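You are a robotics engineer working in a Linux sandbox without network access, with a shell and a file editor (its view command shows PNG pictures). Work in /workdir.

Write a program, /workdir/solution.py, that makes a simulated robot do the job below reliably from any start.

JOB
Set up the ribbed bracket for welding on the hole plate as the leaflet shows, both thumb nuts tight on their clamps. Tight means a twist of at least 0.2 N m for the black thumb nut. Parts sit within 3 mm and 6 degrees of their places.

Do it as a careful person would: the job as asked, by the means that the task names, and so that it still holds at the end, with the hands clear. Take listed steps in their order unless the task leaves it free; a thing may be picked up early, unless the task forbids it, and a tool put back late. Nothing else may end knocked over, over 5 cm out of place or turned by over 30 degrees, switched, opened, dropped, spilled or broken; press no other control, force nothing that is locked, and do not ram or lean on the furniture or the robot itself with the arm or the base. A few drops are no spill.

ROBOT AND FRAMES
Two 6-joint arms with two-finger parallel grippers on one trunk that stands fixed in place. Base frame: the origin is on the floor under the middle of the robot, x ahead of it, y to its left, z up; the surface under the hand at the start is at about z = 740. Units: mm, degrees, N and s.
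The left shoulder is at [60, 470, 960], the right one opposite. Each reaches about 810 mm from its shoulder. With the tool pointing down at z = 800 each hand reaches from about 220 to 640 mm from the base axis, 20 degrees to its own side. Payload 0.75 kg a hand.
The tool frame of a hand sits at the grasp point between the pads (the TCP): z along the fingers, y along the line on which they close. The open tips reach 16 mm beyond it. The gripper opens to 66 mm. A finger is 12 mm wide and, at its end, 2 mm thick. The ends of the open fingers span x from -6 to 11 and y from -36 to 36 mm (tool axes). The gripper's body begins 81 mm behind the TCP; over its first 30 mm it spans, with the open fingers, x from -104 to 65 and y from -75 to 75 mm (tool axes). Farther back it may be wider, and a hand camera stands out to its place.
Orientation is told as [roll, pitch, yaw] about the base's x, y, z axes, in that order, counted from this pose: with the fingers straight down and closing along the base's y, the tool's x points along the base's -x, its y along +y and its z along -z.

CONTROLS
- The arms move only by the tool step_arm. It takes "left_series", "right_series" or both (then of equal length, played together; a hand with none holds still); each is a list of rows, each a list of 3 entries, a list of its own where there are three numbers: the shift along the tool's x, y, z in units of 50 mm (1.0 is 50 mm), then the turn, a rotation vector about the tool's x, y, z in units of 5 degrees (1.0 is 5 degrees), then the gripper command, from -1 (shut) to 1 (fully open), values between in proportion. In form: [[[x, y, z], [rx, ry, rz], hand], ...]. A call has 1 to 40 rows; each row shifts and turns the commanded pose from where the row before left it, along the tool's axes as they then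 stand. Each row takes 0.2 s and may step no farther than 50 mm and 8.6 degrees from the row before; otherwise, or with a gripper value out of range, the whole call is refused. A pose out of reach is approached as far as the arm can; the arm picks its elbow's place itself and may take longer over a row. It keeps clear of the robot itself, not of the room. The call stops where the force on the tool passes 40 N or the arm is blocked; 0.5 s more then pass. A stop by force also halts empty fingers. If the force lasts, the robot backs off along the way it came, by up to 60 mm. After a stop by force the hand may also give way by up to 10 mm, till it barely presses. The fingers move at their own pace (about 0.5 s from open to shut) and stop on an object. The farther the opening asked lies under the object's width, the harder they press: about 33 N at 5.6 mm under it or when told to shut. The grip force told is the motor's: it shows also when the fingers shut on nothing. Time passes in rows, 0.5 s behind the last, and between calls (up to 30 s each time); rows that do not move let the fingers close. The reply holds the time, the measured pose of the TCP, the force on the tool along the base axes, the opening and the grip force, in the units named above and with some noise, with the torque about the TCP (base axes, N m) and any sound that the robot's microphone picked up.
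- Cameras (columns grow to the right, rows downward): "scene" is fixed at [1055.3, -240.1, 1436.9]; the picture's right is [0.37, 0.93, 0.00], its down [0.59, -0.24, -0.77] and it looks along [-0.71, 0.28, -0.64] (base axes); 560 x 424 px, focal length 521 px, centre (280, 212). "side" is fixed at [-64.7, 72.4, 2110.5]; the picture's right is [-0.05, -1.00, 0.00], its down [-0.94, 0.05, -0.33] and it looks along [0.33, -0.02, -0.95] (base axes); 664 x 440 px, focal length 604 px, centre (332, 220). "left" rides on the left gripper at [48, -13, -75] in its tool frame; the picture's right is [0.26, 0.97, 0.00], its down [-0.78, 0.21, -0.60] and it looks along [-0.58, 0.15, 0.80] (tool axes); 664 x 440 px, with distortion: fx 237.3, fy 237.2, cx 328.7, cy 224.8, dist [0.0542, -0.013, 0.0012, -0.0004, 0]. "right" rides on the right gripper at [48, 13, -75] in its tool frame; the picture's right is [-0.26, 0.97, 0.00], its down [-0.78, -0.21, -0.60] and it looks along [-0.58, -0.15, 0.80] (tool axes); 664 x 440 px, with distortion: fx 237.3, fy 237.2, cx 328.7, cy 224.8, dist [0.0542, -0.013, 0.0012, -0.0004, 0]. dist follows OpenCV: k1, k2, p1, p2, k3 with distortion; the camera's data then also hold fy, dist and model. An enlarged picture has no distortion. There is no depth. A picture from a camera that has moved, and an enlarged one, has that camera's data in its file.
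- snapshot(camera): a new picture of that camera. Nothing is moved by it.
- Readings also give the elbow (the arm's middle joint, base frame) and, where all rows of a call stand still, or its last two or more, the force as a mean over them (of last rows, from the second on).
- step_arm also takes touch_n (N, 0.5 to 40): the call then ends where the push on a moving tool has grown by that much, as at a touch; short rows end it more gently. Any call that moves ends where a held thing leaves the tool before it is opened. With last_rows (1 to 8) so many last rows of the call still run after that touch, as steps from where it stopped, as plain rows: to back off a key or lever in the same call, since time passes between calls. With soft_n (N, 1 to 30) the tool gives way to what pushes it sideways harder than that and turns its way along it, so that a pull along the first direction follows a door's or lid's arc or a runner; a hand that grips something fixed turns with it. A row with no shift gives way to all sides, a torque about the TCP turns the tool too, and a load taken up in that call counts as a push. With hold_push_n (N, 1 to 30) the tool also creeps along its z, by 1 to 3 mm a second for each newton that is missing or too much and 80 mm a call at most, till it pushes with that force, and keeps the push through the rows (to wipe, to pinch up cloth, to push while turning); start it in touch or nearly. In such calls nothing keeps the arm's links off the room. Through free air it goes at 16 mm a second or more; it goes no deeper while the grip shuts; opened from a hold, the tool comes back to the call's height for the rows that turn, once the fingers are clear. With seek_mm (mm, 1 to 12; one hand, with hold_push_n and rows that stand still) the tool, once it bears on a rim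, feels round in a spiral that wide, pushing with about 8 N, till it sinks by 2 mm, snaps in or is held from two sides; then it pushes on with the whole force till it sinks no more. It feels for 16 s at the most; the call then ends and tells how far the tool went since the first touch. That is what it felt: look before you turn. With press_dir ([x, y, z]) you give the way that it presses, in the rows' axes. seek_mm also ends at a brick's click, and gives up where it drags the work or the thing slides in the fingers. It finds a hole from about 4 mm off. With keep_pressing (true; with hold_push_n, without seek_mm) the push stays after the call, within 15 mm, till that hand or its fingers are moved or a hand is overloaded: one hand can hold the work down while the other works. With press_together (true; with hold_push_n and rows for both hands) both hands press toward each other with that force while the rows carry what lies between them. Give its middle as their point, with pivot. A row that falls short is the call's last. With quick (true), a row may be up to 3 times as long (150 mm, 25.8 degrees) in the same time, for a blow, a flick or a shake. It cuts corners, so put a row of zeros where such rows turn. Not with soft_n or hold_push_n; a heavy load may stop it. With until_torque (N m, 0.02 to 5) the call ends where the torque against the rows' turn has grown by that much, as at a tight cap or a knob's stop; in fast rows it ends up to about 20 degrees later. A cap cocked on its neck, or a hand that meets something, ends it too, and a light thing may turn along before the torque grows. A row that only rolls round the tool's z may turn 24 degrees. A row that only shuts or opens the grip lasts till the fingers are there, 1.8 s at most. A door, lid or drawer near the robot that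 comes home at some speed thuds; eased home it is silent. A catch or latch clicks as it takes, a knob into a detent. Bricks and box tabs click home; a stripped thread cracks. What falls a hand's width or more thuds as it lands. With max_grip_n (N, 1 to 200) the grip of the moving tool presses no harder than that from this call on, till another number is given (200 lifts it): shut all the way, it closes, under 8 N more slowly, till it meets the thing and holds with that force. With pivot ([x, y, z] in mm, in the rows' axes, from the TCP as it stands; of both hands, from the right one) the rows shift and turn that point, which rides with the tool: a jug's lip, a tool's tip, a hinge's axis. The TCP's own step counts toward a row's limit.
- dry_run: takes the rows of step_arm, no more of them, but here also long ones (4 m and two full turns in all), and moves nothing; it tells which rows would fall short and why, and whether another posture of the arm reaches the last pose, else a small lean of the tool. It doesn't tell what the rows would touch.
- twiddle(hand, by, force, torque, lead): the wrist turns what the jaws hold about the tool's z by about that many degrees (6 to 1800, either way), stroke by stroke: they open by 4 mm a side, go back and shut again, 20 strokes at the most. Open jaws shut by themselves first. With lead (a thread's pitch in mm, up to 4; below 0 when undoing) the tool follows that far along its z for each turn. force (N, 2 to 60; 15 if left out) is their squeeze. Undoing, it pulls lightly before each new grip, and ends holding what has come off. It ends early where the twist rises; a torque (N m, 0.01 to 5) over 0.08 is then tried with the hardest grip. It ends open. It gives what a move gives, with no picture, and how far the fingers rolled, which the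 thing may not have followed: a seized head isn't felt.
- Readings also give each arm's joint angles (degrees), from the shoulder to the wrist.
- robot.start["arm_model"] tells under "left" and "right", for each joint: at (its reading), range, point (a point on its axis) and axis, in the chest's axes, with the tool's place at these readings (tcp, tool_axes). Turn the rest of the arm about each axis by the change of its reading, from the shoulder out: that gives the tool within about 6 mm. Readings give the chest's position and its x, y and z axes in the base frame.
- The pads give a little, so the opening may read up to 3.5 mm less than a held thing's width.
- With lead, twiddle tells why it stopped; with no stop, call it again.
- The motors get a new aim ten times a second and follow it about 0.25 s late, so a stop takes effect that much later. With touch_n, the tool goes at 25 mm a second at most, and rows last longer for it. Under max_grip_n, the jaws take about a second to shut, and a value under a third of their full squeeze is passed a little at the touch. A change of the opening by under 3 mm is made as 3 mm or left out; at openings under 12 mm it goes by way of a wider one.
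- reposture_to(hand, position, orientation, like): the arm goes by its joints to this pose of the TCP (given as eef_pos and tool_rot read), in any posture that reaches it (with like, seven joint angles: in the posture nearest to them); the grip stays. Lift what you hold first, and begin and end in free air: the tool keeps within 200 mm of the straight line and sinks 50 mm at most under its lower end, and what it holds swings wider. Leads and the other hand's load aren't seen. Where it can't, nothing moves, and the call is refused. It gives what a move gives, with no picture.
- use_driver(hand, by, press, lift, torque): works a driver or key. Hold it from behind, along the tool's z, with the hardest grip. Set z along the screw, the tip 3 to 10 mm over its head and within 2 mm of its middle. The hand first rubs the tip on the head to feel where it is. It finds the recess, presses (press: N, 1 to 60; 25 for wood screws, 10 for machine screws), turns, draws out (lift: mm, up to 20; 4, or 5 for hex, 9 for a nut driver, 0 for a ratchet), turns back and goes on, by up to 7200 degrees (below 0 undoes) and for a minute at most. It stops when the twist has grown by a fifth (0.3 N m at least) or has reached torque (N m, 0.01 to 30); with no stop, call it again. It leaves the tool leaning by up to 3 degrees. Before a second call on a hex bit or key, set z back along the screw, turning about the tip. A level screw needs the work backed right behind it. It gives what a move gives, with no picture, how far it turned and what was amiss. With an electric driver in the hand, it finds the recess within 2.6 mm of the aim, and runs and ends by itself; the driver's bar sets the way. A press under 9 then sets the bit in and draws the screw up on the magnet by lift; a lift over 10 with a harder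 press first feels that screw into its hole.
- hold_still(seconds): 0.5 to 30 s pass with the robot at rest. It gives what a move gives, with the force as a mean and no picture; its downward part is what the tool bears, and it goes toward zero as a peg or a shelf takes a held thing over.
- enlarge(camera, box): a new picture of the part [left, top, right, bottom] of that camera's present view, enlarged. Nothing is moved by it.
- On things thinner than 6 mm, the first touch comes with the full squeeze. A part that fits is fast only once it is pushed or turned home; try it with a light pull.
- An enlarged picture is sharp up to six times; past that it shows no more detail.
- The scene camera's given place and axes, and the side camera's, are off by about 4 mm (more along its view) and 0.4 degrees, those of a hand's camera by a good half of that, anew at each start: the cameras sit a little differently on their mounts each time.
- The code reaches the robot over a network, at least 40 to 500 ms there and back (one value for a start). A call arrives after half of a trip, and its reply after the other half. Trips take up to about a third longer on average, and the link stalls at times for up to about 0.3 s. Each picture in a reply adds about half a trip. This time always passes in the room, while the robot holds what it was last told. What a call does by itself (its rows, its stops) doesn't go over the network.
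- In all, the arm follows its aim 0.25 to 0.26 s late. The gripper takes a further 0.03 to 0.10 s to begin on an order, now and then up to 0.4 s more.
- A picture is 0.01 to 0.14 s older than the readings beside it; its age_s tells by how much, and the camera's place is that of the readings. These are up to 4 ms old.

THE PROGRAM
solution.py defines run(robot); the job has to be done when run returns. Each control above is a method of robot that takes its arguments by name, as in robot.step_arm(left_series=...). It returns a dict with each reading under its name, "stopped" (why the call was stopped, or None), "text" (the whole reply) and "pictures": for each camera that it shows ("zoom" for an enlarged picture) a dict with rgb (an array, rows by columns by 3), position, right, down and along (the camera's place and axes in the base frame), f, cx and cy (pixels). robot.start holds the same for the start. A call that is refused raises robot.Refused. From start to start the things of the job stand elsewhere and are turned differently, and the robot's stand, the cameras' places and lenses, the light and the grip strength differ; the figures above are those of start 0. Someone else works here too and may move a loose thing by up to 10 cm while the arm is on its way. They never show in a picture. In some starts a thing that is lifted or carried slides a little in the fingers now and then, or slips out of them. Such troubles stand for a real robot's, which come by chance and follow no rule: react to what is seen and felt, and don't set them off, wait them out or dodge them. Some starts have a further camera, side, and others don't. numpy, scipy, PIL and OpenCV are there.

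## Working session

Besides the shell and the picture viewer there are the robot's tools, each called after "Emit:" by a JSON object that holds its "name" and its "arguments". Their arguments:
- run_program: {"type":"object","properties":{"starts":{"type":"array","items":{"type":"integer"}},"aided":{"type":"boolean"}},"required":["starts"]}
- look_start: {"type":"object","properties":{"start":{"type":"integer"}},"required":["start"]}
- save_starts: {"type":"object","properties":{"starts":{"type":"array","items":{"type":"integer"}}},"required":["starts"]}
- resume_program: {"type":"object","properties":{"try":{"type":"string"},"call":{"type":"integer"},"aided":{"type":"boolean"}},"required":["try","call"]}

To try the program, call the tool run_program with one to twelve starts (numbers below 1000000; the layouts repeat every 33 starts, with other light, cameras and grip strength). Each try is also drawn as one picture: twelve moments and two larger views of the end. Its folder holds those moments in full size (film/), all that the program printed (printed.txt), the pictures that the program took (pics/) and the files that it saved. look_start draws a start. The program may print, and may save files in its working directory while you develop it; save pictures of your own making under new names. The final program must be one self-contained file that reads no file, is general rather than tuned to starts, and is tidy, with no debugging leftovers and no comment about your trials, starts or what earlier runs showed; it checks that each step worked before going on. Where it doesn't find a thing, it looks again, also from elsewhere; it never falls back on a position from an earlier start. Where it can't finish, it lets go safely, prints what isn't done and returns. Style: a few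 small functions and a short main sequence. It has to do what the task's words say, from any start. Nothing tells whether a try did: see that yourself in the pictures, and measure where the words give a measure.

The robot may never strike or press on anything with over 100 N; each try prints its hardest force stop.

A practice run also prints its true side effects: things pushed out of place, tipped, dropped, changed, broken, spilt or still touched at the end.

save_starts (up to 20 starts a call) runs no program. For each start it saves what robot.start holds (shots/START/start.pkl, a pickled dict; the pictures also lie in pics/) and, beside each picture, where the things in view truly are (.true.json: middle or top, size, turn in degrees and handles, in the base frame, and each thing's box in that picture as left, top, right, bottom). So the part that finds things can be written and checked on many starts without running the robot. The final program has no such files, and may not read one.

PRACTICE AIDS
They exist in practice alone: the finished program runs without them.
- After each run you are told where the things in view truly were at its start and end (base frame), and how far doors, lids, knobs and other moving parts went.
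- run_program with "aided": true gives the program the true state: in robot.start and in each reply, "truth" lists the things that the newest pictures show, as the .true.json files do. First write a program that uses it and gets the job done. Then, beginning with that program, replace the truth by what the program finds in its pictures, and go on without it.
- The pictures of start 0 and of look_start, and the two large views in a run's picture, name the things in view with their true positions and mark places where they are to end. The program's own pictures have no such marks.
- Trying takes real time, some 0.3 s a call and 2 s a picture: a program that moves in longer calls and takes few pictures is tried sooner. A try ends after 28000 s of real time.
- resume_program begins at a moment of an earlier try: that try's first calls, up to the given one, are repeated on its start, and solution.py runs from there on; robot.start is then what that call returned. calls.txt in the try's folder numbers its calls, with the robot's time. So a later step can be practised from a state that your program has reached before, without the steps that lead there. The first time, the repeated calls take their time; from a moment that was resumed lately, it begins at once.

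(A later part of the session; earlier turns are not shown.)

```bash
cd /workdir; cat src/h_job.py
```

```text
# ---------------------------------------------------------------- picking up

def surroundings(kind, poses, margin):
    """Points around a part in each of the poses, for a picture to take in."""
    corners = np.vstack([apply(pose, kind.shape.corners) for pose in poses])
    return np.vstack([corners + (x, y, 0) for x, y in outline(2 * margin, 2 * margin)])


def look_closely(cell, arm, part):
    """How a lying part has to be moved to where the hand's camera sees it; a part that is not there is lost."""
    kind = part.kind
    view = cell.look(arm, surroundings(kind, [part.pose], 22))
    poses = [part.pose] + [part.pose @ shift(0, 0, kind.shape.corners[:, 2].min() + kind.shape.corners[:, 2].max()) @ UPTURNED] * (kind in (NUT, BOSS))
    for sideways in (3, 9):
        spread = resting_doubt(kind, part.pose, sideways) + doubt((0, 0, 2), 0)
        found, *upturned = (fit(view, [(kind.shape, pose)], part.middle, spread, cell.bodies(part)) for pose in poses)
        note("close", kind.name, found, view, [part.body], cell.bodies(part))  #D
        if upturned and upturned[0].score > max(found.score + 0.07, 0.55):
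            part.pose = upturned[0].motion @ poses[1]
            raise Mishap(f"the {kind.name} lies the other way up")
        if found.score > 0.48 and found.count > 40:
            part.pose = found.motion @ part.pose
            return found.motion
    if part is not arm.other.part:
        cell.phantoms.setdefault(kind, []).append(part.pose)
        part.lose()
    raise Mishap(f"the {kind.name} is not where it was seen")


def come_over(cell, arm, part, tool):
    """Bring the open hand over a pose at a part and look; tells where that pose is, as the camera sees the part."""
    arm.opening = OPEN
    cell.travel(arm, shift(0, 0, HOVER) @ tool, polite=part is arm.other.part)
    for _ in range(3):
        before, tool = tool, look_closely(cell, arm, part) @ tool
        if norm(gap(before, tool)) < 7:
            break
        arm.move(shift(0, 0, HOVER) @ tool)
    if not np.isfinite(tool_costs(arm, tool[None], 0, None)[0]):
        raise Mishap(f"the {part.kind.name} has to be taken in another way")
    return tool


def take_hold(cell, arm, part, grasp, tool):
    """Go down on a part and close the fingers on it."""
    tool, arm.opening = come_over(cell, arm, part, tool), grasp.opening
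    clearance = apply(part.pose, part.kind.shape.corners)[:, 2].max() - apply(tool, TIP)[2] + 7
    arm.settle(shift(0, 0, clearance) @ tool, TIP[None], 1.5, 4)
    if arm.settle(tool, TIP[None], 1.5, 1.5, free=False) > 2.5:
        raise Mishap(f"the fingers do not get down to the {part.kind.name}")
    if apply(tool, HULL)[:, 2].min() < TABLE + 2.5:
        arm.move(shift(0, 0, -4) @ tool, 4, free=False)
    arm.grip(0)
    note("gripped", arm.name, arm.width, grasp.width, gap(tool, arm.pose))  #D
    if not max(grasp.width / 2, grasp.width - 5) < arm.width < grasp.width + 2:
        arm.grip(grasp.opening)
        raise Mishap(f"the fingers missed the {part.kind.name}")
    arm.grasp = grasp
    arm.take_part(part, shift(0, -gap(SAME, inv(arm.pose) @ tool)[1], 0) @ inv(arm.pose) @ part.pose)


def hold_doubts(arm):
    """Doubts on how a part sits in the hand: as it was taken, slid down or swung between the pads, or anyhow."""
    closing = arm.pose[:3, 1]
    level = unit(np.cross(closing, UP))
    axes = frame(np.c_[level, closing, np.cross(level, closing)])
    return doubt((1, 0.6, 1), (0.5, 1.5, 0.6), axes), doubt((1.5, 0.6, 5), (0.6, 6, 0.8), axes), doubt((7, 1, 7), (3, 15, 3), axes)


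def watch(cell, arm, place=None):
    """Measure how the part sits in the hand; near its place, the camera is first set right on the fixture."""
    kind, fixture, pose = arm.part.kind, cell.fixture(arm.part), arm.pose @ arm.hold
    view = cell.look(arm, surroundings(kind, [pose], 14) if place is None else surroundings(kind, [pose, place], 50 - kind.shape.radius / 3))
    if place is not None:
        arm.register(view, fixture, [(kind.shape, pose)])
    body, fits = (kind.shape, arm.pose @ arm.first_hold), []
    for spread in hold_doubts(arm):
        if len(fits) < 2 or max(found.score for found in fits) < 0.6:
            fits.append(fit(view, [body], arm.pose[:3, 3], spread, fixture))
            note("held", kind.name, fits[-1], view, [body], fixture)  #D
    found = max(fits, key=lambda found: found.score - 0.04 * fits.index(found))
    if found.score < 0.4:
        raise Mishap(f"the {kind.name} is not to be made out in the hand")
    arm.part.pose = found.motion @ body[1]
    arm.hold = inv(arm.pose) @ arm.part.pose
    if found is not fits[0]:
        arm.first_hold = arm.hold


def let_go(arm):
    """Leave the held part where it is."""
    arm.forget_part()
    arm.relax()
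    arm.grip(arm.grasp.opening)


def withdraw(arm):
    arm.move(shift(0, 0, HOVER) @ arm.pose, 15, free=False)


def lift(cell, arm):
    """Take the weight of the part in the hand, from the table or from the other hand."""
    if arm.part is arm.other.part:
        arm.load = arm.part.kind.mass
        arm.relax()
        let_go(arm.other)
        withdraw(arm.other)
        cell.park(arm.other)
    else:
        start, arm.load = arm.pose, arm.part.kind.mass
        arm.move(shift(0, 0, 35) @ start, 10, free=False)
    watch(cell, arm)


def tow(cell, part, arm, tool, hole, pull):
    """Pull a part along, with the shut fingertips pressed into a hole of it."""
    note("tow", part.kind.name, arm.name, hole, pull, round(angle(tool[:3, 2], -UP)))  #D
    hole = apply(inv(part.pose), hole)
    tool = come_over(cell, arm, part, tool)
    arm.grip(0)
    arm.settle(shift(0, 0, 7) @ tool, TIP[None], 1, 2.5)
    arm.lead(paced(arm.line(arm.pose, shift(0, 0, -3) @ tool), 4), press=3)
    start = aim = arm.pose
    note("probe", gap(tool, arm.pose))  #D
    with suppress(Halt):
        for most in (norm(pull), 25, 15):
            missing = (pull - gap(start, arm.pose)[:3]) * [1, 1, 0]
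            before, aim = aim, shift(*missing * min(1, most / norm(missing))) @ aim
            arm.lead(paced(arm.line(before, aim), 5), press=4)
            note("towed", gap(start, arm.pose))  #D
        arm.relax()
    part.pose = towed(part.kind, part.pose, apply(part.pose, hole), gap(start, arm.pose)[:3] * [1, 1, 0])
    withdraw(arm)


# ---------------------------------------------------------------- putting down and fitting

def tool_over(arm, place, height):
    """The pose of the tool that has the held part at a height over its place."""
    return shift(0, 0, height) @ nearest_twin(arm.part.kind, place, arm.pose @ arm.hold) @ inv(arm.hold)


def height_over(arm, place):
    return apply(arm.pose @ arm.hold, arm.part.kind.shape.middle)[2] - apply(place, arm.part.kind.shape.middle)[2]


def line_up(cell, arm, place, height):
    """Hold the part at a height right over its place, as the camera sees it."""
    kind = arm.part.kind
    for _ in range(2):
        watch(cell, arm, place)
        arm.settle(tool_over(arm, place, height), apply(arm.hold, kind.shape.corners), kind.play, 2.5, free=height > kind.entry + 2)


def release_height(cell, arm, place):
    """How far over its place the part has to be let go for the fingertips to stay clear."""
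    skins = gripper_skin(np.array([arm.grasp.width, arm.grasp.opening]))[:, SKIN[:, 2] > 0]
    tips = apply(tool_over(arm, place, 0), skins.reshape(-1, 3))
    return float(np.clip((cell.relief(arm.part).height(tips, 1) + 0.5 - tips[:, 2]).max(), 0, arm.part.kind.drop))


def sink(arm, place, end, most):
    """Lower the part step by step to a height over its place, or till it trails the hand's aim by the most allowed."""
    aim = height = height_over(arm, place)
    while height > end + 1.2 and height - aim < most - 1:
        aim = max(aim - 10, end - 3) if height - aim < 2.5 else max(aim - 5, height - most)
        arm.move(tool_over(arm, place, aim), 6, free=False)
        height = height_over(arm, place)
        note("sink", arm.part.kind.name, end, aim, height, gap(tool_over(arm, place, height), arm.pose))  #D
    return height <= end + 1.2


def insert(cell, arm, place):
    """Lower the part into its place; where it catches, ease it up, line it up anew and try a little aside."""
    kind = arm.part.kind
    for tries in range(6):
        height = min(height_over(arm, place) + 4.5, kind.entry + 5)
        if tries:
            arm.move(tool_over(arm, place, height), 6, free=False)
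        line_up(cell, arm, place, height)
        end, aside = release_height(cell, arm, place), 0.3 * tries * kind.play * circle(2)[RANDOM.integers(40)]
        if sink(arm, shift(*aside, 0) @ place, end, 9 + 2 * tries) and kind.entry > 10:
            return
        watch(cell, arm, place)
        sideways, upward = misfit(kind, arm.part.pose, shift(0, 0, end / 2) @ place)
        note("inserted", kind.name, sideways, upward, end)  #D
        if upward < 2.2 + end / 2 and sideways < 3:
            return
    raise Mishap(f"the {kind.name} does not go in")


def look_at_place(cell, arm, part, place):
    """Measure how a part that has been let go sits at its place; if it is not there, it is lost."""
    kind, others = part.kind, cell.fixture(part)
    view = cell.look(arm, surroundings(kind, [place], 50 - kind.shape.radius / 3))
    twin = nearest_twin(kind, place, part.pose)
    arm.register(view, others, [(kind.shape, twin)])
    spread = doubt((1, 1, 2), (1.5, 1.5, 0.01 if spins_freely(kind, place) else 2))
    poses = [twin] + [part.pose] * (not sits(part, place))
    found, pose = max(((fit(view, [(kind.shape, pose)], apply(pose, kind.shape.middle), spread, others), pose) for pose in poses),
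                      key=lambda pair: pair[0].score)
    note("confirm", kind.name, found, view, [(kind.shape, pose)], others)  #D
    part.pose = found.motion @ pose
    note("confirmed", kind.name, np.array(misfit(kind, part.pose, place)), truth(kind))  #D
    if found.score < 0.4:
        part.lose()
        raise Mishap(f"the {kind.name} is not to be seen in its place")


def seat(cell, arm, place):
    """Get the held part from over its place into it, let go and check; a part that is well in is not pulled out again."""
    part = arm.part
    try:
        insert(cell, arm, place)
    except Mishap as mishap:
        note("CAUGHT", mishap)  #D
        if not arm.part or height_over(arm, place) > max(part.kind.entry - 6, 1.2):
            raise
    let_go(arm)
    withdraw(arm)
    arm.grip(OPEN)
    look_at_place(cell, arm, part, place)
    if not sits(part, place):
        raise Mishap(f"the {part.kind.name} does not sit in its place")


def set_down(cell, arm, tool):
    cell.travel(arm, shift(0, 0, 25) @ tool)
    arm.move(shift(0, 0, -5) @ tool, 5, free=False)
    let_go(arm)
    withdraw(arm)


# ---------------------------------------------------------------- the thumb nuts

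SEATED_TWIST = 0.17  # N m; a nut that resists like this twice running has been pulled up till the pads slip on it


def stroke_of(cell, arm, place):
    """The longest clockwise turn about the stud through the tool's pose: poses 5 degrees apart, and the present one's index."""
    tools, middle = place @ turn(2, np.arange(300, -301, -5)) @ inv(place) @ tool_over(arm, place, 0), 60
    costs, elbow = tool_costs(arm, tools, arm.grasp.opening, cell.relief(arm.part)), arm.solve(tools)[:, 2]
    barred = np.flatnonzero(np.r_[True, (costs > min(costs[middle], 8) + 3) | (elbow < min(elbow[middle] - 4, 42)), True]) - 1
    first, last = barred[barred < middle].max() + 1, barred[barred > middle].min()
    if last - first < 6:
        raise Mishap("the hand has no room to turn the thumb nut")
    return tools[first:last], middle - first


def wind(arm, tools, pieces, twists):
    """Turn the held nut through the poses, piece by piece, and add the twists felt; it ends early when the nut is seated."""
    with suppress(Halt):
        for piece in np.array_split(tools, min(pieces, len(tools))):
            path = paced(np.vstack([arm.q, arm.solve(piece)]), 30)
            arm.lead(path, press=1.5)
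            twists.append((path[-1, 5] - arm.q[5]) / GIVE[5] / -arm.pose[2, 2])
            note("wind", twists[-1], arm.twist, arm.width, gap(piece[-1], arm.pose))  #D
            if min(twists[-2:]) > SEATED_TWIST:
                break


def swing_back(arm, part, tools):
    """Take the open fingers back round the nut through the poses, and grip it anew."""
    path = paced(np.vstack([arm.q, arm.solve(tools)]), 30)
    stirred = arm.stirred(path)
    try:
        arm.lead(path)
        arm.learn(path[-1], stirred)
    except Halt:
        arm.follow(paced(path[norm(path - arm.q, axis=1).argmin() - len(path) - 1:], 10))
    arm.settle(tools[-1], TIP[None], 3, 2.5)
    arm.grip(0)
    arm.take_part(part, inv(arm.pose) @ part.pose)


def screw(cell, arm, place, degrees):
    """Turn the held nut down its stud stroke by stroke, by so many degrees or till it is tight; then let go."""
    part, (stroke, at), twists = arm.part, stroke_of(cell, arm, place), [0]
    height, arm.load = min(height_over(arm, place), NUT.entry), 0.0
    arm.move(shift(0, 0, height - 5) @ stroke[at], 4, free=False)
    note("nut", height_over(arm, place), len(stroke), at, gap(shift(0, 0, height) @ stroke[at], arm.pose))  #D
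    while True:
        near = height < 2.2 or twists[-1] > SEATED_TWIST
        wind(arm, shift(0, 0, height - 1) @ stroke[at:], max(2, len(stroke) // 8) if near else 1, twists)
        degrees, at, reached = degrees - 5 * (len(stroke) - at), 0, norm(stroke[:, :3, 1] - arm.pose[:3, 1], axis=1).argmin()
        let_go(arm)
        look_at_place(cell, arm, part, shift(0, 0, height) @ place)
        height = part.pose[2, 3] - place[2, 3]
        note("stroke", height, degrees, np.array(twists[-3:]))  #D
        if not engaged(part, place):
            raise Mishap("the thumb nut is not on its stud")
        part.tight = min(twists[-2:]) > SEATED_TWIST and height < 2
        if part.tight or degrees <= 0:
            break
        if min(twists[-5:]) > SEATED_TWIST:
            raise Mishap("the thumb nut sticks on its stud")
        swing_back(arm, part, shift(0, 0, height) @ stroke[reached::-1])
    withdraw(arm)
    arm.in_step = False


# ---------------------------------------------------------------- the job

SEARCH_ORDER = (WEB, RIB, FOOT, TOP, COPPER, CLAMP, PIN, NUT, BOSS)
MOST_FAILURES = 9


def survey(cell):
    """Look over the whole table for the parts that are lost."""
    views = []
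    for arm in cell.arms:
        views += survey_views(cell, arm)
    for apart in (True, False):
        for kind in SEARCH_ORDER:
            identify(cell, kind, views, TABLE_AREA, apart)
    note("found", [(p.kind.name, None if p.pose is None else p.middle.round().tolist()) for p in cell.parts if p.place is None])  #D


def search(cell, part, place):
    """Look for a lost part around where it was last, and then everywhere."""
    if part.last_pose is not None:
        spot = apply(part.last_pose, part.kind.shape.middle) * [1, 1, 0]
        arm = min(cell.arms, key=lambda arm: norm(apply(arm.base @ arm.shoulder, np.zeros(3)) - spot))
        arm.opening, area = OPEN, np.c_[outline(240, 240, 0, *spot[:2]), np.zeros(4)]
        ways = (0, 0, -1), (0.5, 0, -1), (0, -0.5 * arm.side, -1)
        views = list(filter(None, (cell.go_and_look(arm, area, (300, 380, 460), looking_along(way)) for way in ways)))
        for apart in (True, False):
            identify(cell, part.kind, views, area[[2, 0], :2], apart, [pose for pose in (place, part.last_pose) if pose is not None])
    if part.pose is None:
        survey(cell)
    if part.pose is None:
        cell.phantoms.pop(part.kind, None)
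        raise Mishap(f"a {part.kind.name} is not to be found")


def pick_up(cell, part, place, arms, side=0):
    """Take a part with one of the arms; one that is on its mate already is worked home from there."""
    leg, tool = plan_pick(cell, part, place, arms, side)
    note("plan", part.kind.name, leg.cost, leg.arm and (leg.arm.name, leg.then, leg.grasp.point, leg.grasp.width, round(angle(tool[:3, 2], -UP)), round(angle(leg.end[:3, 2], -UP))))  #D
    if not leg.arm:
        raise Mishap(f"no hand can take the {part.kind.name}")
    take_hold(cell, leg.arm, part, leg.grasp, tool)
    if part.kind is NUT and engaged(part, place):
        screw(cell, leg.arm, place, 3000)
    elif engaged(part, place) and part.failures % 4:
        leg.arm.load = part.kind.mass
        seat(cell, leg.arm, place)
    else:
        lift(cell, leg.arm)


def carry_on(cell, arm, place):
    """Take the held part one leg further on its way to its place."""
    part, leg = arm.part, plan_carry(cell, arm, place)
    note("leg", part.kind.name, leg.cost, leg.then)  #D
    if not leg.arm:
        raise Mishap(f"the {part.kind.name} cannot be brought to its place")
    if leg.then == "set down":
        set_down(cell, arm, leg.end)
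    elif leg.then == "hand over":
        cell.travel(arm, leg.end)
        watch(cell, arm)
        pick_up(cell, part, place, [arm.other], side=-np.sign(inv(arm.hold)[0, 3]))
    else:
        cell.travel(arm, shift(0, 0, part.kind.entry + 14) @ leg.end)
        if part.kind is NUT:
            line_up(cell, arm, place, NUT.entry + 5)
            screw(cell, arm, place, 200)
        else:
            seat(cell, arm, place)


def put_aside(cell, arm):
    """Leave the held part on a free spot of the table, or else as low as the hand gets where it is."""
    tool = plan_carry(cell, arm, None).end
    if tool is None:
        corners = apply(arm.pose @ arm.hold, arm.part.kind.shape.corners)
        points = np.vstack([corners, apply(arm.pose, gripper_skin(arm.grasp.opening))])
        tool = shift(0, 0, (cell.relief(arm.part).height(points, 2) - points[:, 2]).max() + 3) @ arm.pose
    set_down(cell, arm, tool)


def recover(cell, give_up_hold):
    """After a mishap, get both hands clear of things."""
    for arm in sorted(cell.arms, key=lambda arm: arm.load):
        with suppress(Mishap):
            if arm.part and not arm.load:
                let_go(arm)
            cell.rise(arm)
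            if arm.part and give_up_hold:
                put_aside(cell, arm)


def has_arrived(cell, part, place):
    if place is None:
        return not hemmed_in(cell, part)
    return part.tight if part.kind is NUT else sits(part, place)


def bring(cell, part, place):
    """Get a part into its place, or with no place out into the open, whatever happens on the way."""
    trouble = "it takes too many steps"
    for _ in range(30):
        holder = next((arm for arm in cell.arms if arm.part is part), None)
        try:
            if holder:
                carry_on(cell, holder, place)
            elif part.pose is None:
                search(cell, part, place)
            elif has_arrived(cell, part, place):
                return
            elif not engaged(part, place) and (plan := plan_tow(cell, part)):
                tow(cell, part, *plan)
            else:
                pick_up(cell, part, place, cell.arms)
        except Mishap as mishap:
            note("MISHAP", mishap, truth(part.kind))  #D
            part.failures, trouble = part.failures + 1, mishap
            if part.failures > MOST_FAILURES:
                break
            recover(cell, give_up_hold=part.failures % 2 == 0)
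    raise Mishap(f"a {part.kind.name} could not be fitted: {trouble}")


def install(cell, kind, place):
    """Fit a part of the kind in the place, taking the parts from right to left as the places are."""
    spare = [part for part in cell.parts if part.kind is kind and part.place is None]
    part = min(spare, key=lambda part: np.inf if part.pose is None else part.middle[1])
    bring(cell, part, place)
    part.place, part.pose = place, part.pose if kind is CLAMP else nearest_twin(kind, place, part.pose)


def prepare(cell):
    """Learn the arms, find all parts, and fetch the small ones that the bracket would hem in."""
    wake_up(cell)
    for arm in cell.arms:
        calibrate(cell, arm)
    survey(cell)
    for part in cell.lying():
        if part.kind in (CLAMP, NUT, BOSS):
            bring(cell, part, None)


def run(robot):
    cell = Cell(robot)
    try:
        prepare(cell)
        for kind, places in LEAFLET:
            for place in places:
                install(cell, kind, place)
    except Mishap as mishap:
        print(f"Stopped, as {mishap}. Not fitted:", ", ".join(part.kind.name for part in cell.parts if part.place is None))
        note("GAVE UP", mishap)  #D
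        recover(cell, give_up_hold=True)
    for arm in cell.arms:
        with suppress(Mishap):
            cell.park(arm)
```

```bash
cd /workdir; cat src/z_debug.py; ls tmp; cat tmp/f5.py tmp/f2.py tmp/h5.py; cat lg.sh
```

```text
# ================================================================ development only
import os, pickle, time, traceback
cv2.setNumThreads(1)
LOG, TRACE, DEV = [], [], dict(n=0, robot=None, draw=True)


def say(*a):
    r = DEV["robot"]
    text = " ".join(np.array2string(np.asarray(x), precision=2, suppress_small=True, max_line_width=200).replace("\n", "") if isinstance(x, np.ndarray)
                    else f"{x:.2f}" if isinstance(x, float) else str(x) for x in a)
    with open("log.txt", "a") as f:
        f.write(f"[{r.calls if r else 0} t{r.t if r else 0:.0f} cpu{time.process_time():.0f}] {text}\n")


def overlay(view, bodies, others=()):
    im = view.rgb[:, :, ::-1].copy()
    im[view.clear == 0] = im[view.clear == 0] * 0.75 + np.array([40, 0, 0])
    state = RANDOM.bit_generator.state
    pts, px, n = visible_edges(view, bodies, others, 900)
    RANDOM.bit_generator.state = state
    if len(px):
        o, s = view.nearest_edges(px, n, 2.0)
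        for p, oo, ss in zip(px, o, s):
            cv2.circle(im, tuple((p * 16).astype(int)), 9, (0, 255, 0) if ss > .3 and abs(oo) < .8 else (255, 0, 255), -1, cv2.LINE_AA, 4)
    return im


def note(what, *a):
    if len(a) > 2 and isinstance(a[1], Fit):
        name, found, view, bodies, *others = a
        DEV["n"] += 1
        say(what, name, f"#{DEV['n']} score {found.score:.2f} n{found.count}", found.spread @ found.step)
        if DEV["draw"]:
            im = overlay(view, [(s, found.motion @ p) for s, p in bodies], others[0] if others else ())
            cv2.putText(im, f"{DEV['n']} {what} {name} {found.score:.2f}", (5, 18), 0, .6, (0, 255, 255), 2)
            os.makedirs("ov", exist_ok=True)
            cv2.imwrite(f"ov/{DEV['n']:03d}.jpg", im, [cv2.IMWRITE_JPEG_QUALITY, 88])
    else:
        say(what, *a)


def trace(arm, before, path, free):
    TRACE.append(dict(arm=arm.name, before=before, path=path, free=free, q=arm.q, load=arm.load, trim=arm.trim.copy(),
                      force=arm.force, t=DEV["robot"].t))


def truth(kind):
    r = DEV["robot"]
    key = kind.name.split()[0 if "plate" in kind.name else -1]
    return " ".join(f"<{np.subtract(t['centre'], r.origin).round().astype(int).tolist()} y{t.get('yaw')} t{t.get('tilt')}>" for t in r.truth or [] if key in t["name"])


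import ctypes, fcntl
LIBC, real_identify = ctypes.CDLL("libc.so.6"), identify


def identify(*a):
    while not DEV.get("lock") and DEV["robot"]:
        for k in range(3):
            f = open(f"/tmp/slot{k}", "w")
            try:
                fcntl.flock(f, fcntl.LOCK_EX | fcntl.LOCK_NB)
                DEV["lock"] = f
                break
            except OSError:
                f.close()
        else:
            LIBC.malloc_trim(0)
            import select
            select.select([], [], [], 1.0)
    return real_identify(*a)


MOST_FAILURES = 4
real_prepare, real_install, RealCell = prepare, install, Cell


def Cell(robot):
    return restore(robot) if resuming(robot) else RealCell(robot)


def install(cell, kind, place):
    if not any(part.kind is kind and part.place is not None and np.allclose(part.place, place) for part in cell.parts):
        checkpoint(cell, kind.name)
        try:
            real_install(cell, kind, place)
        except Mishap as mishap:
            if kind not in (NUT, RIB, BOSS, CLAMP) or not DEV.get("go on", True):
                raise
            say("SKIPPED", mishap)
            print("SKIPPED", mishap)
            recover(cell, True)
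            for part in cell.parts:
                part.failures = 0
                if part.kind is kind and part.place is None and part.pose is not None and engaged(part, place):
                    part.place = place


def prepare(cell):
    if not resuming(cell.robot):
        real_prepare(cell)


class Recorder:
    """Passes calls on and keeps the replies, so that a try can be replayed without the robot."""

    def __init__(self, robot, calls=0):
        self.inner, self.start, self.Refused, self.calls, self.t, self.truth = robot, robot.start, robot.Refused, calls, 0, None
        self.file, self.origin = open("replies.pkl", "wb"), np.zeros(3)
        self.keep("start", {}, robot.start)

    def keep(self, name, args, reply):
        slim = dict(reply)
        slim["pictures"] = {k: dict(p, rgb=cv2.imencode(".png", p["rgb"], [cv2.IMWRITE_PNG_COMPRESSION, 1])[1]) for k, p in reply.get("pictures", {}).items()}
        pickle.dump((name, args, slim), self.file)
        self.file.flush()
        self.t = reply.get("t", self.t)
        self.truth = reply.get("truth") or self.truth
        for t in self.truth or []:
            if "web" in t["name"] and not self.origin.any():
                self.origin = np.r_[np.add(t["centre"][:2], (20, -290)), 765]

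    def __getattr__(self, name):
        def call(**args):
            if DEV.get("lock"):
                DEV.pop("lock").close()
            LIBC.malloc_trim(0)
            reply = getattr(self.inner, name)(**args)
            self.calls += 1
            self.keep(name, args, reply)
            if reply.get("stopped"):
                say("STOPPED", name, reply["stopped"])
            for line in reply.get("text", "").splitlines():
                if "sound" in line or "heard" in line or "out of reach" in line:
                    say("SOUND", line)
            return reply
        return call


def develop(body):
    def run(robot):
        DEV["robot"] = robot = Recorder(robot)
        try:
            body(robot)
        except Exception:
            say(traceback.format_exc())
            print(traceback.format_exc()[-600:])
        pickle.dump(TRACE, open("trace.pkl", "wb"))
        say("end")
    return run


ARM_STATE = "base command hold first_hold errors covariance trim opening load checked_at in_step mount told_mount".split()


def checkpoint(cell, label):
    r = DEV["robot"]
    kinds = {k.name: k for k, _ in LEAFLET}
    state = dict(t=r.t, pos=cell.arms[0].reading[:3, 3] + cell.arms[1].reading[:3, 3], lenses=cell.robot.start["pictures"],
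                 arms=[dict({k: getattr(a, k) for k in ARM_STATE}, part=a.part and cell.parts.index(a.part),
                            grasp=a.grasp and dict(a.grasp.__dict__)) for a in cell.arms],
                 parts=[(p.pose, p.place, p.failures, p.tight) for p in cell.parts], label=label, origin=r.origin)
    state["lenses"] = {k: dict(p, rgb=np.zeros(p["rgb"].shape[:2] + (0,))) for k, p in state["lenses"].items()}
    pickle.dump(state, open(f"state_{r.t:.1f}.pkl", "wb"))
    say("CHECKPOINT", label, "call", r.calls)
    pickle.dump(TRACE, open("trace.pkl", "wb"))


def resuming(robot):
    return robot.start["t"] > 1


def restore(robot):
    import glob
    where = np.add(robot.start["left_eef_pos"], robot.start["right_eef_pos"])
    files = [f for f in glob.glob("/workdir/runs/*/state_*.pkl") if abs(float(f.split("state_")[1][:-4]) - robot.start["t"]) < 3]
    states = [pickle.load(open(f, "rb")) for f in sorted(files, key=lambda f: -os.path.getmtime(f))]
    state = min(states, key=lambda s: round(norm(s["pos"] - where), 1))
    say("RESUMED", state["label"], state["t"], robot.start["t"], norm(state["pos"] - where))
    robot.start = dict(robot.start, pictures=state["lenses"])
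    cell = RealCell(robot)
    for p, (p.pose, p.place, p.failures, p.tight) in zip(cell.parts, state["parts"]):
        pass
    for arm, s in zip(cell.arms, state["arms"]):
        arm.__dict__.update(s)
        arm.part = None if s["part"] is None else cell.parts[s["part"]]
        if s["grasp"]:
            arm.grasp = copy.copy(PIN.grasps[0])
            arm.grasp.__dict__.update(s["grasp"])
    DEV["state"], robot.origin = state, state["origin"]
    return cell
a.png
b.png
b1.py
b2.py
b3.py
b4.py
b5.py
band_288.pkl
band_404.pkl
col.pkl
e1.py
e2.py
e3.py
e4.py
e5.py
e6.py
ed.py
f1.py
f2.py
f3.py
f4.py
f5.py
f6.py
f7.py
f8.py
f9.py
fake.py
g1.py
g2.py
g3.py
g4.py
g5.py
g6.py
g7.py
g8.py
ga.txt
geo1.pkl
geo2.pkl
geo3.pkl
h1.py
h2.py
h3.py
h4.py
h5.py
harvest.py
hs.py
id1.py
id2.py
id2_1055.pkl
id3.py
id4.py
id5.txt
id6.txt
id_1039.pkl
id_1055.pkl
id_778.pkl
idres.pkl
k1.py
k2.py
k3.py
k4.py
k5.py
k6.py
k7.py
lay.py
m0.png
m18.png
m9.png
mock.py
mont.py
n1.py
o1.txt
o2.txt
o3.txt
p1.py
p2.py
p3.py
p4.py
p5.py
p6.py
p7.py
plot.py
ps.txt
ramp.pkl
ramp2.pkl
rect.py
replay.py
s1.py
src_old
src_v2
src_v3
src_v4
sv.py
t1.py
t2.py
t3.py
t4.py
tr.py
tr2.py
vt.py
w1.py
w2.py
w3.py
w4.py
w5.py
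w6.py
w7.py
w8.py
watchdog.sh
exec(open('/workdir/tmp/f2.py').read())
sets=[a for a in sys.argv[1:] if '_' in a] or (ALL[int(sys.argv[1])::2])
for n in sets:
    cell,V,T=setup(n); opts={}; t0=time.process_time(); late=set()
    def note(w,name,*a): opts.setdefault(name,[]).append(a)
    for apart in(True,False):
        for kind in SEARCH_ORDER:
            if not apart and any(p.kind is kind and p.pose is None for p in cell.parts): late.add(kind)
            identify(cell,kind,V,TABLE_AREA,apart)
    line=[]
    for kind in SEARCH_ORDER:
        tr=np.array([c for k,c,_,_ in T if k is kind]); out=[]
        for p in cell.parts:
            if p.kind is kind:
                if p.pose is None: out.append('LOST'); continue
                c=centre(kind,p.pose); e=norm(tr-c,axis=1).min(); sc=[o[0] for o in opts[kind.name] if norm(o[1]-p.middle)<.01][0]
                out.append(tuple(round(float(x),2) for x in(sc,e,p.pose[2,2])))
        false=max([o[0] for o in opts[kind.name] if norm(tr-o[1],axis=1).min()>15]+[0])
        bad=any(o=="LOST" or o[1]>9 for o in out) or sum(o[2]<.9 for o in out)!=sum(k is kind and t==90 for k,_,_,t in T)
        line.append(f"{kind.name.split()[-1 if 'plate' not in kind.name else 0][:4]}{'*'*(kind in late)} "+(f"BAD{out}" if bad else f"{min(o[0] for o in out):.2f}")+f"/{false:.2f}"[:5])
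    print(n,f'{time.process_time()-t0:.0f}s',' '.join(line).replace('0.','.'),flush=True)
"""f2.py RUN_START...: the finder against the truth."""
exec(open('/workdir/tmp/sv.py').read())
import time
ALL='025_0 025_1 025_2 025_3 025_11 025_13 025_14 025_15 025_16 024_12 024_17 024_4 024_5 024_6 024_7 024_8 024_9 023_10 023_18 018_0 018_1 018_14 023_3 023_5 023_16'.split()
def setup(n):
    run,s=n.split('_'); s=int(s)
    O,T=things(s); V=views(run,s); d=pickle.load(open(f'/workdir/runs/{run}_start{s}/survey.pkl','rb'))
    class R: start=pickle.load(open(f'/workdir/shots/{s}/start.pkl','rb'))
    cell=Cell(R)
    for k,a in enumerate(cell.arms):
        a.base=d['bases'][k]
        if 'errors' in d: a.errors=d['errors'][k]
    return cell,V,T
def centre(kind,pose): return apply(pose,(kind.shape.corners.min(0)+kind.shape.corners.max(0))/2)
exec(open('/workdir/tmp/h1.py').read().split("if __name__")[0])
SH={k.name:k.shape for k,_ in LEAFLET}; SH['hole']=HOLE_PLATE
def viewof(f):
    V=View(dict(rgb=cv2.imdecode(f['rgb'],1),f=f['f'],cx=f['centre'][0]+.5,cy=f['centre'][1]+.5),f['cam']); V.clear=cv2.imdecode(f['clear'],0); return V
def others(f): return [(SH[n],p) for n,p in f['others']]
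if __name__=='__main__':
  R={}
  for n in sys.argv[1:]:
    for f in load(n):
        if f['tc'] is None: continue
        k=f['kind']; V=viewof(f); good=norm(f['c']-f['tc'])<4
        if f['what']!='close' and f['n']%2: continue
        s=settle_fit(V,[(k.shape,f['pose'])],others(f),f['c'],doubt(.2,.2),np.zeros(6)).score
        fl=np.nan
        if f['what']=='close' and k in(NUT,BOSS) and good:
            m=boxmid(k); p=f['pose']@shift(*m)@UPTURNED@shift(*-m); sp=resting_doubt(k,p,3); sp[2,2]+=2
            fl=fit(V,[(k.shape,p)],f['c'],sp,others(f)).score
            print(n,f['n'],k.name,'old %.2f new %.2f flipped %.2f'%(f['score'],s,fl),f['tt'],f['pose'][2,2].round(1))
        R.setdefault((f['what'],k.name,good),[]).append((f['score'],s))
  for key in sorted(R):
    a=np.array(R[key]); print(key,len(a),'old',np.percentile(a[:,0],[0,10,50,100]),'new',np.percentile(a[:,1],[0,10,50,100]))
#!/bin/bash
# lg.sh RUN_START FROM TO [exclude-regex]: log lines between two call numbers
awk -v a=$2 -v b=$3 '{n=substr($1,2)+0; if (n>=a && n<=b) print}' /workdir/runs/${1/_/_start}/log.txt | grep -Ev "${4:-option}" | sed -E 's/ cpu[0-9]+//; s/ +/ /g; s/\[ /[/g; s/np.float64//g; s/array//g; s/stopped in (row [0-9]+).*limit at 40 N.*/\1 40N/' | cut -c1-${W:-170}
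```

```bash
cd /workdir; cat tmp/sv.py tmp/p1.py tmp/mock.py tmp/fake.py tmp/ed.py; cat tmp/h1.py; ls shots
```

```text
import sys; sys.path.insert(0,'/workdir'); sys.path.insert(0,'/workdir/tmp')
from rp import *
from lay import truth as layout
load_src(globals())
Cell,install,prepare=RealCell,real_install,real_prepare
NAMES={'copper backing plate':COPPER,'bracket foot plate':FOOT,'bracket top plate':TOP,'bracket web':WEB,'bracket rib':RIB,'locating pin':PIN,'weld boss':BOSS,'strap clamp':CLAMP,'black thumb nut':NUT}
def things(s):
    T=layout(s); w=[t for t in T if 'web' in t['name']][0]['centre']; O=np.array([w[0]+20,w[1]-290,765])
    return O,[(NAMES[t['name']],np.array(t['centre'])-O,t['yaw'],t['tilt']) for t in T]
def views(run,s):
    out=[]
    for v in pickle.load(open(f'/workdir/runs/{run}_start{s}/survey.pkl','rb'))['views']:
        V=View(v['pic'],v['pose']); V.clear=v['clear']; out.append(V)
    return out
STARTS=[0,1,3,5,7,8,9,10,12,14]
exec(open('/workdir/tmp/sv.py').read())
import time
def note(*a): pass
def truecell(s):
    O,T=things(s)
    class R: start=pickle.load(open(f'/workdir/shots/{s}/start.pkl','rb'))
    cell=Cell(R)
    for a in cell.arms: a.base=shift(*-O)
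    free=list(cell.parts)
    for k,c,yaw,tilt in T:
        p=[p for p in free if p.kind is k][0]; free.remove(p)
        R_=turn(2,yaw)@turn(1,tilt)
        if k.shape.radius>70 and tilt>1 and R_[1,0]*(c[1]+310)<0: R_=turn(2,yaw)@turn(1,-tilt)
        mid=(k.shape.corners.min(0)+k.shape.corners.max(0))/2
        p.pose=shift(*c)@R_@shift(*-mid)
    return cell
if __name__=='__main__':
  for s in map(int,sys.argv[1:]):
    cell=truecell(s); out=[]
    for kind,places in LEAFLET:
        for place in places:
            part=min((p for p in cell.parts if p.kind is kind and p.place is None),key=lambda p:p.middle[1])
            t=time.process_time(); leg,tool=plan_pick(cell,part,place,cell.arms); t=time.process_time()-t
            out.append(f"{kind.name.split()[-1 if 'plate' not in kind.name else 0]} {leg.cost:.1f}"+(f" {leg.arm.name[0]} {angle(tool[:3,2],-UP):.0f}>{angle(leg.end[:3,2],-UP):.0f}"+('' if leg.then=='fit' else ' '+leg.then.upper()) if np.isfinite(leg.cost) else '')+(f' {t:.0f}s' if t>2 else ''))
            part.pose=part.place=place
    print(s,things(s)[0][:2],' | '.join(out))
"""Runs the job on a mock robot with perfect sight, to catch plain errors. mock.py START [MISHAP_RATE]"""
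import os,sys
os.environ['OMP_NUM_THREADS']='1'
exec(open('/workdir/tmp/p1.py').read().split("if __name__")[0])
VERB=int(os.environ.get('V',0))
def note(what,*a):
    if what in ('plan','leg','MISHAP','GAVE UP','RECOVERY FAILED','nut','tow') or VERB: print(f'{ROBOT.t:.0f}',what,*[np.round(x,1) if isinstance(x,(float,np.ndarray)) else x for x in a if not isinstance(x,(list,Fit,View))])
def trace(*a): pass
def truth(k): return ""
def checkpoint(*a): pass
class Mock:
    Refused=KeyError
    def __init__(s,start):
        s.start=start; s.t=0; s.cmd={}; s.q={}; s.w={'left':66,'right':66}; s.target={}; s.cell=None; s.turned=0
        for n,side in (('left',1),('right',-1)):
            s.q[n]=PARKED.copy(); s.cmd[n]=shift(60,470*side,960)@chain(PARKED)[6]
    def go(s,n):
        arm=[a for a in s.cell.arms if a.name==n][0]
        o=joints_for(inv(arm.shoulder)@s.cmd[n]); own,load=torques(o,arm.load)
        bal=o+SAG*own+GIVE*load; fr=FRICTION+FRICTION_RISE*abs(own+load)
        s.q[n]=s.q[n].clip(bal-fr,bal+fr)
        s.short|= o[1]>-8.8 or o[2]<1
    def reply(s):
        r=dict(t=s.t,stopped=None,text='out of reach' if s.short else '')
        for n,side in (('left',1),('right',-1)):
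            p=shift(60,470*side,960)@chain(s.q[n])[6]
            r[n+'_tool_rot']=Rotation.from_matrix((p@DOWN)[:3,:3]).as_euler('xyz',degrees=True); r[n+'_eef_pos']=p[:3,3]
            r[n+'_gripper_width']=s.w[n]; r[n+'_contact_force']=[0,0,0]; r[n+'_torque']=[0,0,0]
        return r
    def step_arm(s,**k):
        s.short=False
        (key,rows),=[(a,b) for a,b in k.items() if a.endswith('series')]; n=key[:-7]
        assert 1<=len(rows)<=40
        for a,b,g in rows:
            assert norm(a)<=1 and norm(b)<=8.6/5 and -1<=g<=1
            s.cmd[n]=s.cmd[n]@frame(rot(np.array(b)*5),np.array(a)*50); s.go(n); s.t+=.2
        s.w[n]=max(33*(g+1),s.target.get(n,0)-1.2) if g<-0.99 else 33*(g+1); s.t+=.8
        return s.reply()
    def reposture_to(s,hand,position,orientation,like):
        s.short=False
        s.cmd[hand]=frame(Rotation.from_euler('xyz',orientation,degrees=True).as_matrix(),position)@DOWN; s.go(hand); s.t+=2
        return s.reply()
class FakeView:
    def __init__(s,pose): s.pose=pose
rng=np.random.default_rng(0); RATE=float(sys.argv[2]) if len(sys.argv)>2 else 0
def fit(view,bodies,about,spread,others=()):
    return Fit(about,spread,score=0.9 if rng.random()>RATE else 0.1,count=200)
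Cell.look=lambda s,arm,points: FakeView(arm.pose@arm.mount)
Arm.register=lambda *a,**k: True
def identify(cell,kind,views,area,apart,hints=()):
    for p in cell.parts:
        if p.kind is kind and p.pose is None: p.pose=p.last_pose
real_take=take_hold
def take_hold(cell,arm,part,grasp,tool):
    ROBOT.target[arm.name]=grasp.width; real_take(cell,arm,part,grasp,tool)
real_look=look_at_place
def look_at_place(cell,arm,part,place):
    real_look(cell,arm,part,place)
    if part.kind is NUT: part.pose=part.pose.copy(); part.pose[2,3]=max(21,part.pose[2,3]-2)
real_wind=wind
def wind(arm,tools,pieces,twists):
    real_wind(arm,tools,pieces,[-9]*3); twists+=[0.3,0.3] if arm.part.pose[2,3]<21.5 else [0]
real_sink=sink
def sink(arm,place,end,most):
    ok=real_sink(arm,place,end,most); arm.move(tool_over(arm,place,end),6,free=False); return ok
real_set=set_down
def set_down(cell,arm,tool):
    part=arm.part; pose=tool@arm.hold; real_set(cell,arm,tool); part.pose=pose
real_tow=tow
def tow(cell,part,arm,*a):
    ROBOT.target[arm.name]=0; real_tow(cell,part,arm,*a)
wake_up=survey=lambda cell: None
calibrate=lambda cell,arm: None
RealCell=Cell
for s in sys.argv[1].split(','):
    cell=truecell(int(s)); ROBOT=Mock(cell.robot.start); ROBOT.cell=cell; ROBOT.short=False
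    cell.robot=ROBOT
    for a in cell.arms: a.robot=ROBOT; a.read(ROBOT.reply())
    for a in cell.arms: a.reposture(PARKED)
    Cell=lambda robot: cell
    t=time.process_time(); run(ROBOT); Cell=RealCell
    print('START',s,'sim time',round(ROBOT.t),'cpu',round(time.process_time()-t),'left',[p.kind.name for p in cell.parts if p.place is None])
"""Syntax and name check."""
import ast,builtins,sys
src=open('/workdir/solution.py').read(); tree=ast.parse(src)
defined=set(dir(builtins))
for n in ast.walk(tree):
    if isinstance(n,(ast.FunctionDef,ast.ClassDef)): defined.add(n.name)
    elif isinstance(n,ast.Name) and isinstance(n.ctx,ast.Store): defined.add(n.id)
    elif isinstance(n,ast.arg): defined.add(n.arg)
    elif isinstance(n,ast.alias): defined.add((n.asname or n.name).split('.')[0])
    elif isinstance(n,ast.ExceptHandler) and n.name: defined.add(n.name)
used={n.id for n in ast.walk(tree) if isinstance(n,ast.Name) and isinstance(n.ctx,ast.Load)}
attrs={n.attr for n in ast.walk(tree) if isinstance(n,ast.Attribute)}
print('undefined',used-defined)
top={n.name for n in tree.body if isinstance(n,(ast.FunctionDef,ast.ClassDef))}|{m.id for n in tree.body if isinstance(n,ast.Assign) for t in n.targets for m in ast.walk(t) if isinstance(m,ast.Name)}
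print('unused',top-used, {m.name for n in tree.body if isinstance(n,ast.ClassDef) for m in n.body if isinstance(m,ast.FunctionDef)}-attrs)
"""Small helper for editing the sources."""
class Ed:
    def __init__(s,name):
        import glob
        s.p=glob.glob(f'/workdir/src/{name}*')[0]; s.s=open(s.p).read()
    def rep(s,a,b):
        assert s.s.count(a)==1,(s.s.count(a),a)
        s.s=s.s.replace(a,b); s.save(); return s
    def cut(s,a,b,new):
        assert s.s.count(a)==1,(s.s.count(a),a)
        i=s.s.index(a); j=s.s.index(b,i+1) if b else len(s.s)
        s.s=s.s[:i]+new+s.s[j:]; s.save(); return s
    def save(s): open(s.p,'w').write(s.s)
exec(open('/workdir/tmp/sv.py').read())
KN={k.name:k for k,_ in LEAFLET}
def boxmid(kind): return (kind.shape.corners.min(0)+kind.shape.corners.max(0))/2
def load(n):
    F=pickle.load(open(rdir(n)+'/fits.pkl','rb')); O,_=things(int(n.split('_')[1]))
    for f in F:
        k=f['kind']=KN[f['name']]; f['pose']=f['motion']@f['prior']; c=apply(f['pose'],boxmid(k))
        ts=[t for t in f['truth'] if NAMES.get(t['name']) is k]
        t=min(ts,key=lambda t:norm(np.array(t['centre'])-O-c)) if ts else None
        f['tc']=None if t is None else np.array(t['centre'])-O; f['tt']=t and t['tilt']; f['tz']=t and np.array(t['foot_top_z'])-765; f['c']=c
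    return F
if __name__=='__main__':
  for n in sys.argv[2:]:
    print('==',n)
    for f in load(n):
        if f['what']=='held' and f['tc'] is not None and sys.argv[1] in f['name']:
            print(f"{f['n']:3d} {f['name'][:6]} s{f['score']:.2f} z{f['tc'][2]:4.0f} true-in-tool",apply(inv(f['tool']),f['tc']).round(1),'tilt',f['tt'],f"est {angle(f['pose'][:3,2],UP):.1f}",'err(tool)',(f['tool'][:3,:3].T@(f['c']-f['tc'])).round(1))
0
1
10
11
12
13
14
15
16
17
18
19
2
3
33
34
35
36
37
38
39
4
40
41
42
43
44
45
46
47
48
49
5
50
51
52
6
7
8
9
```

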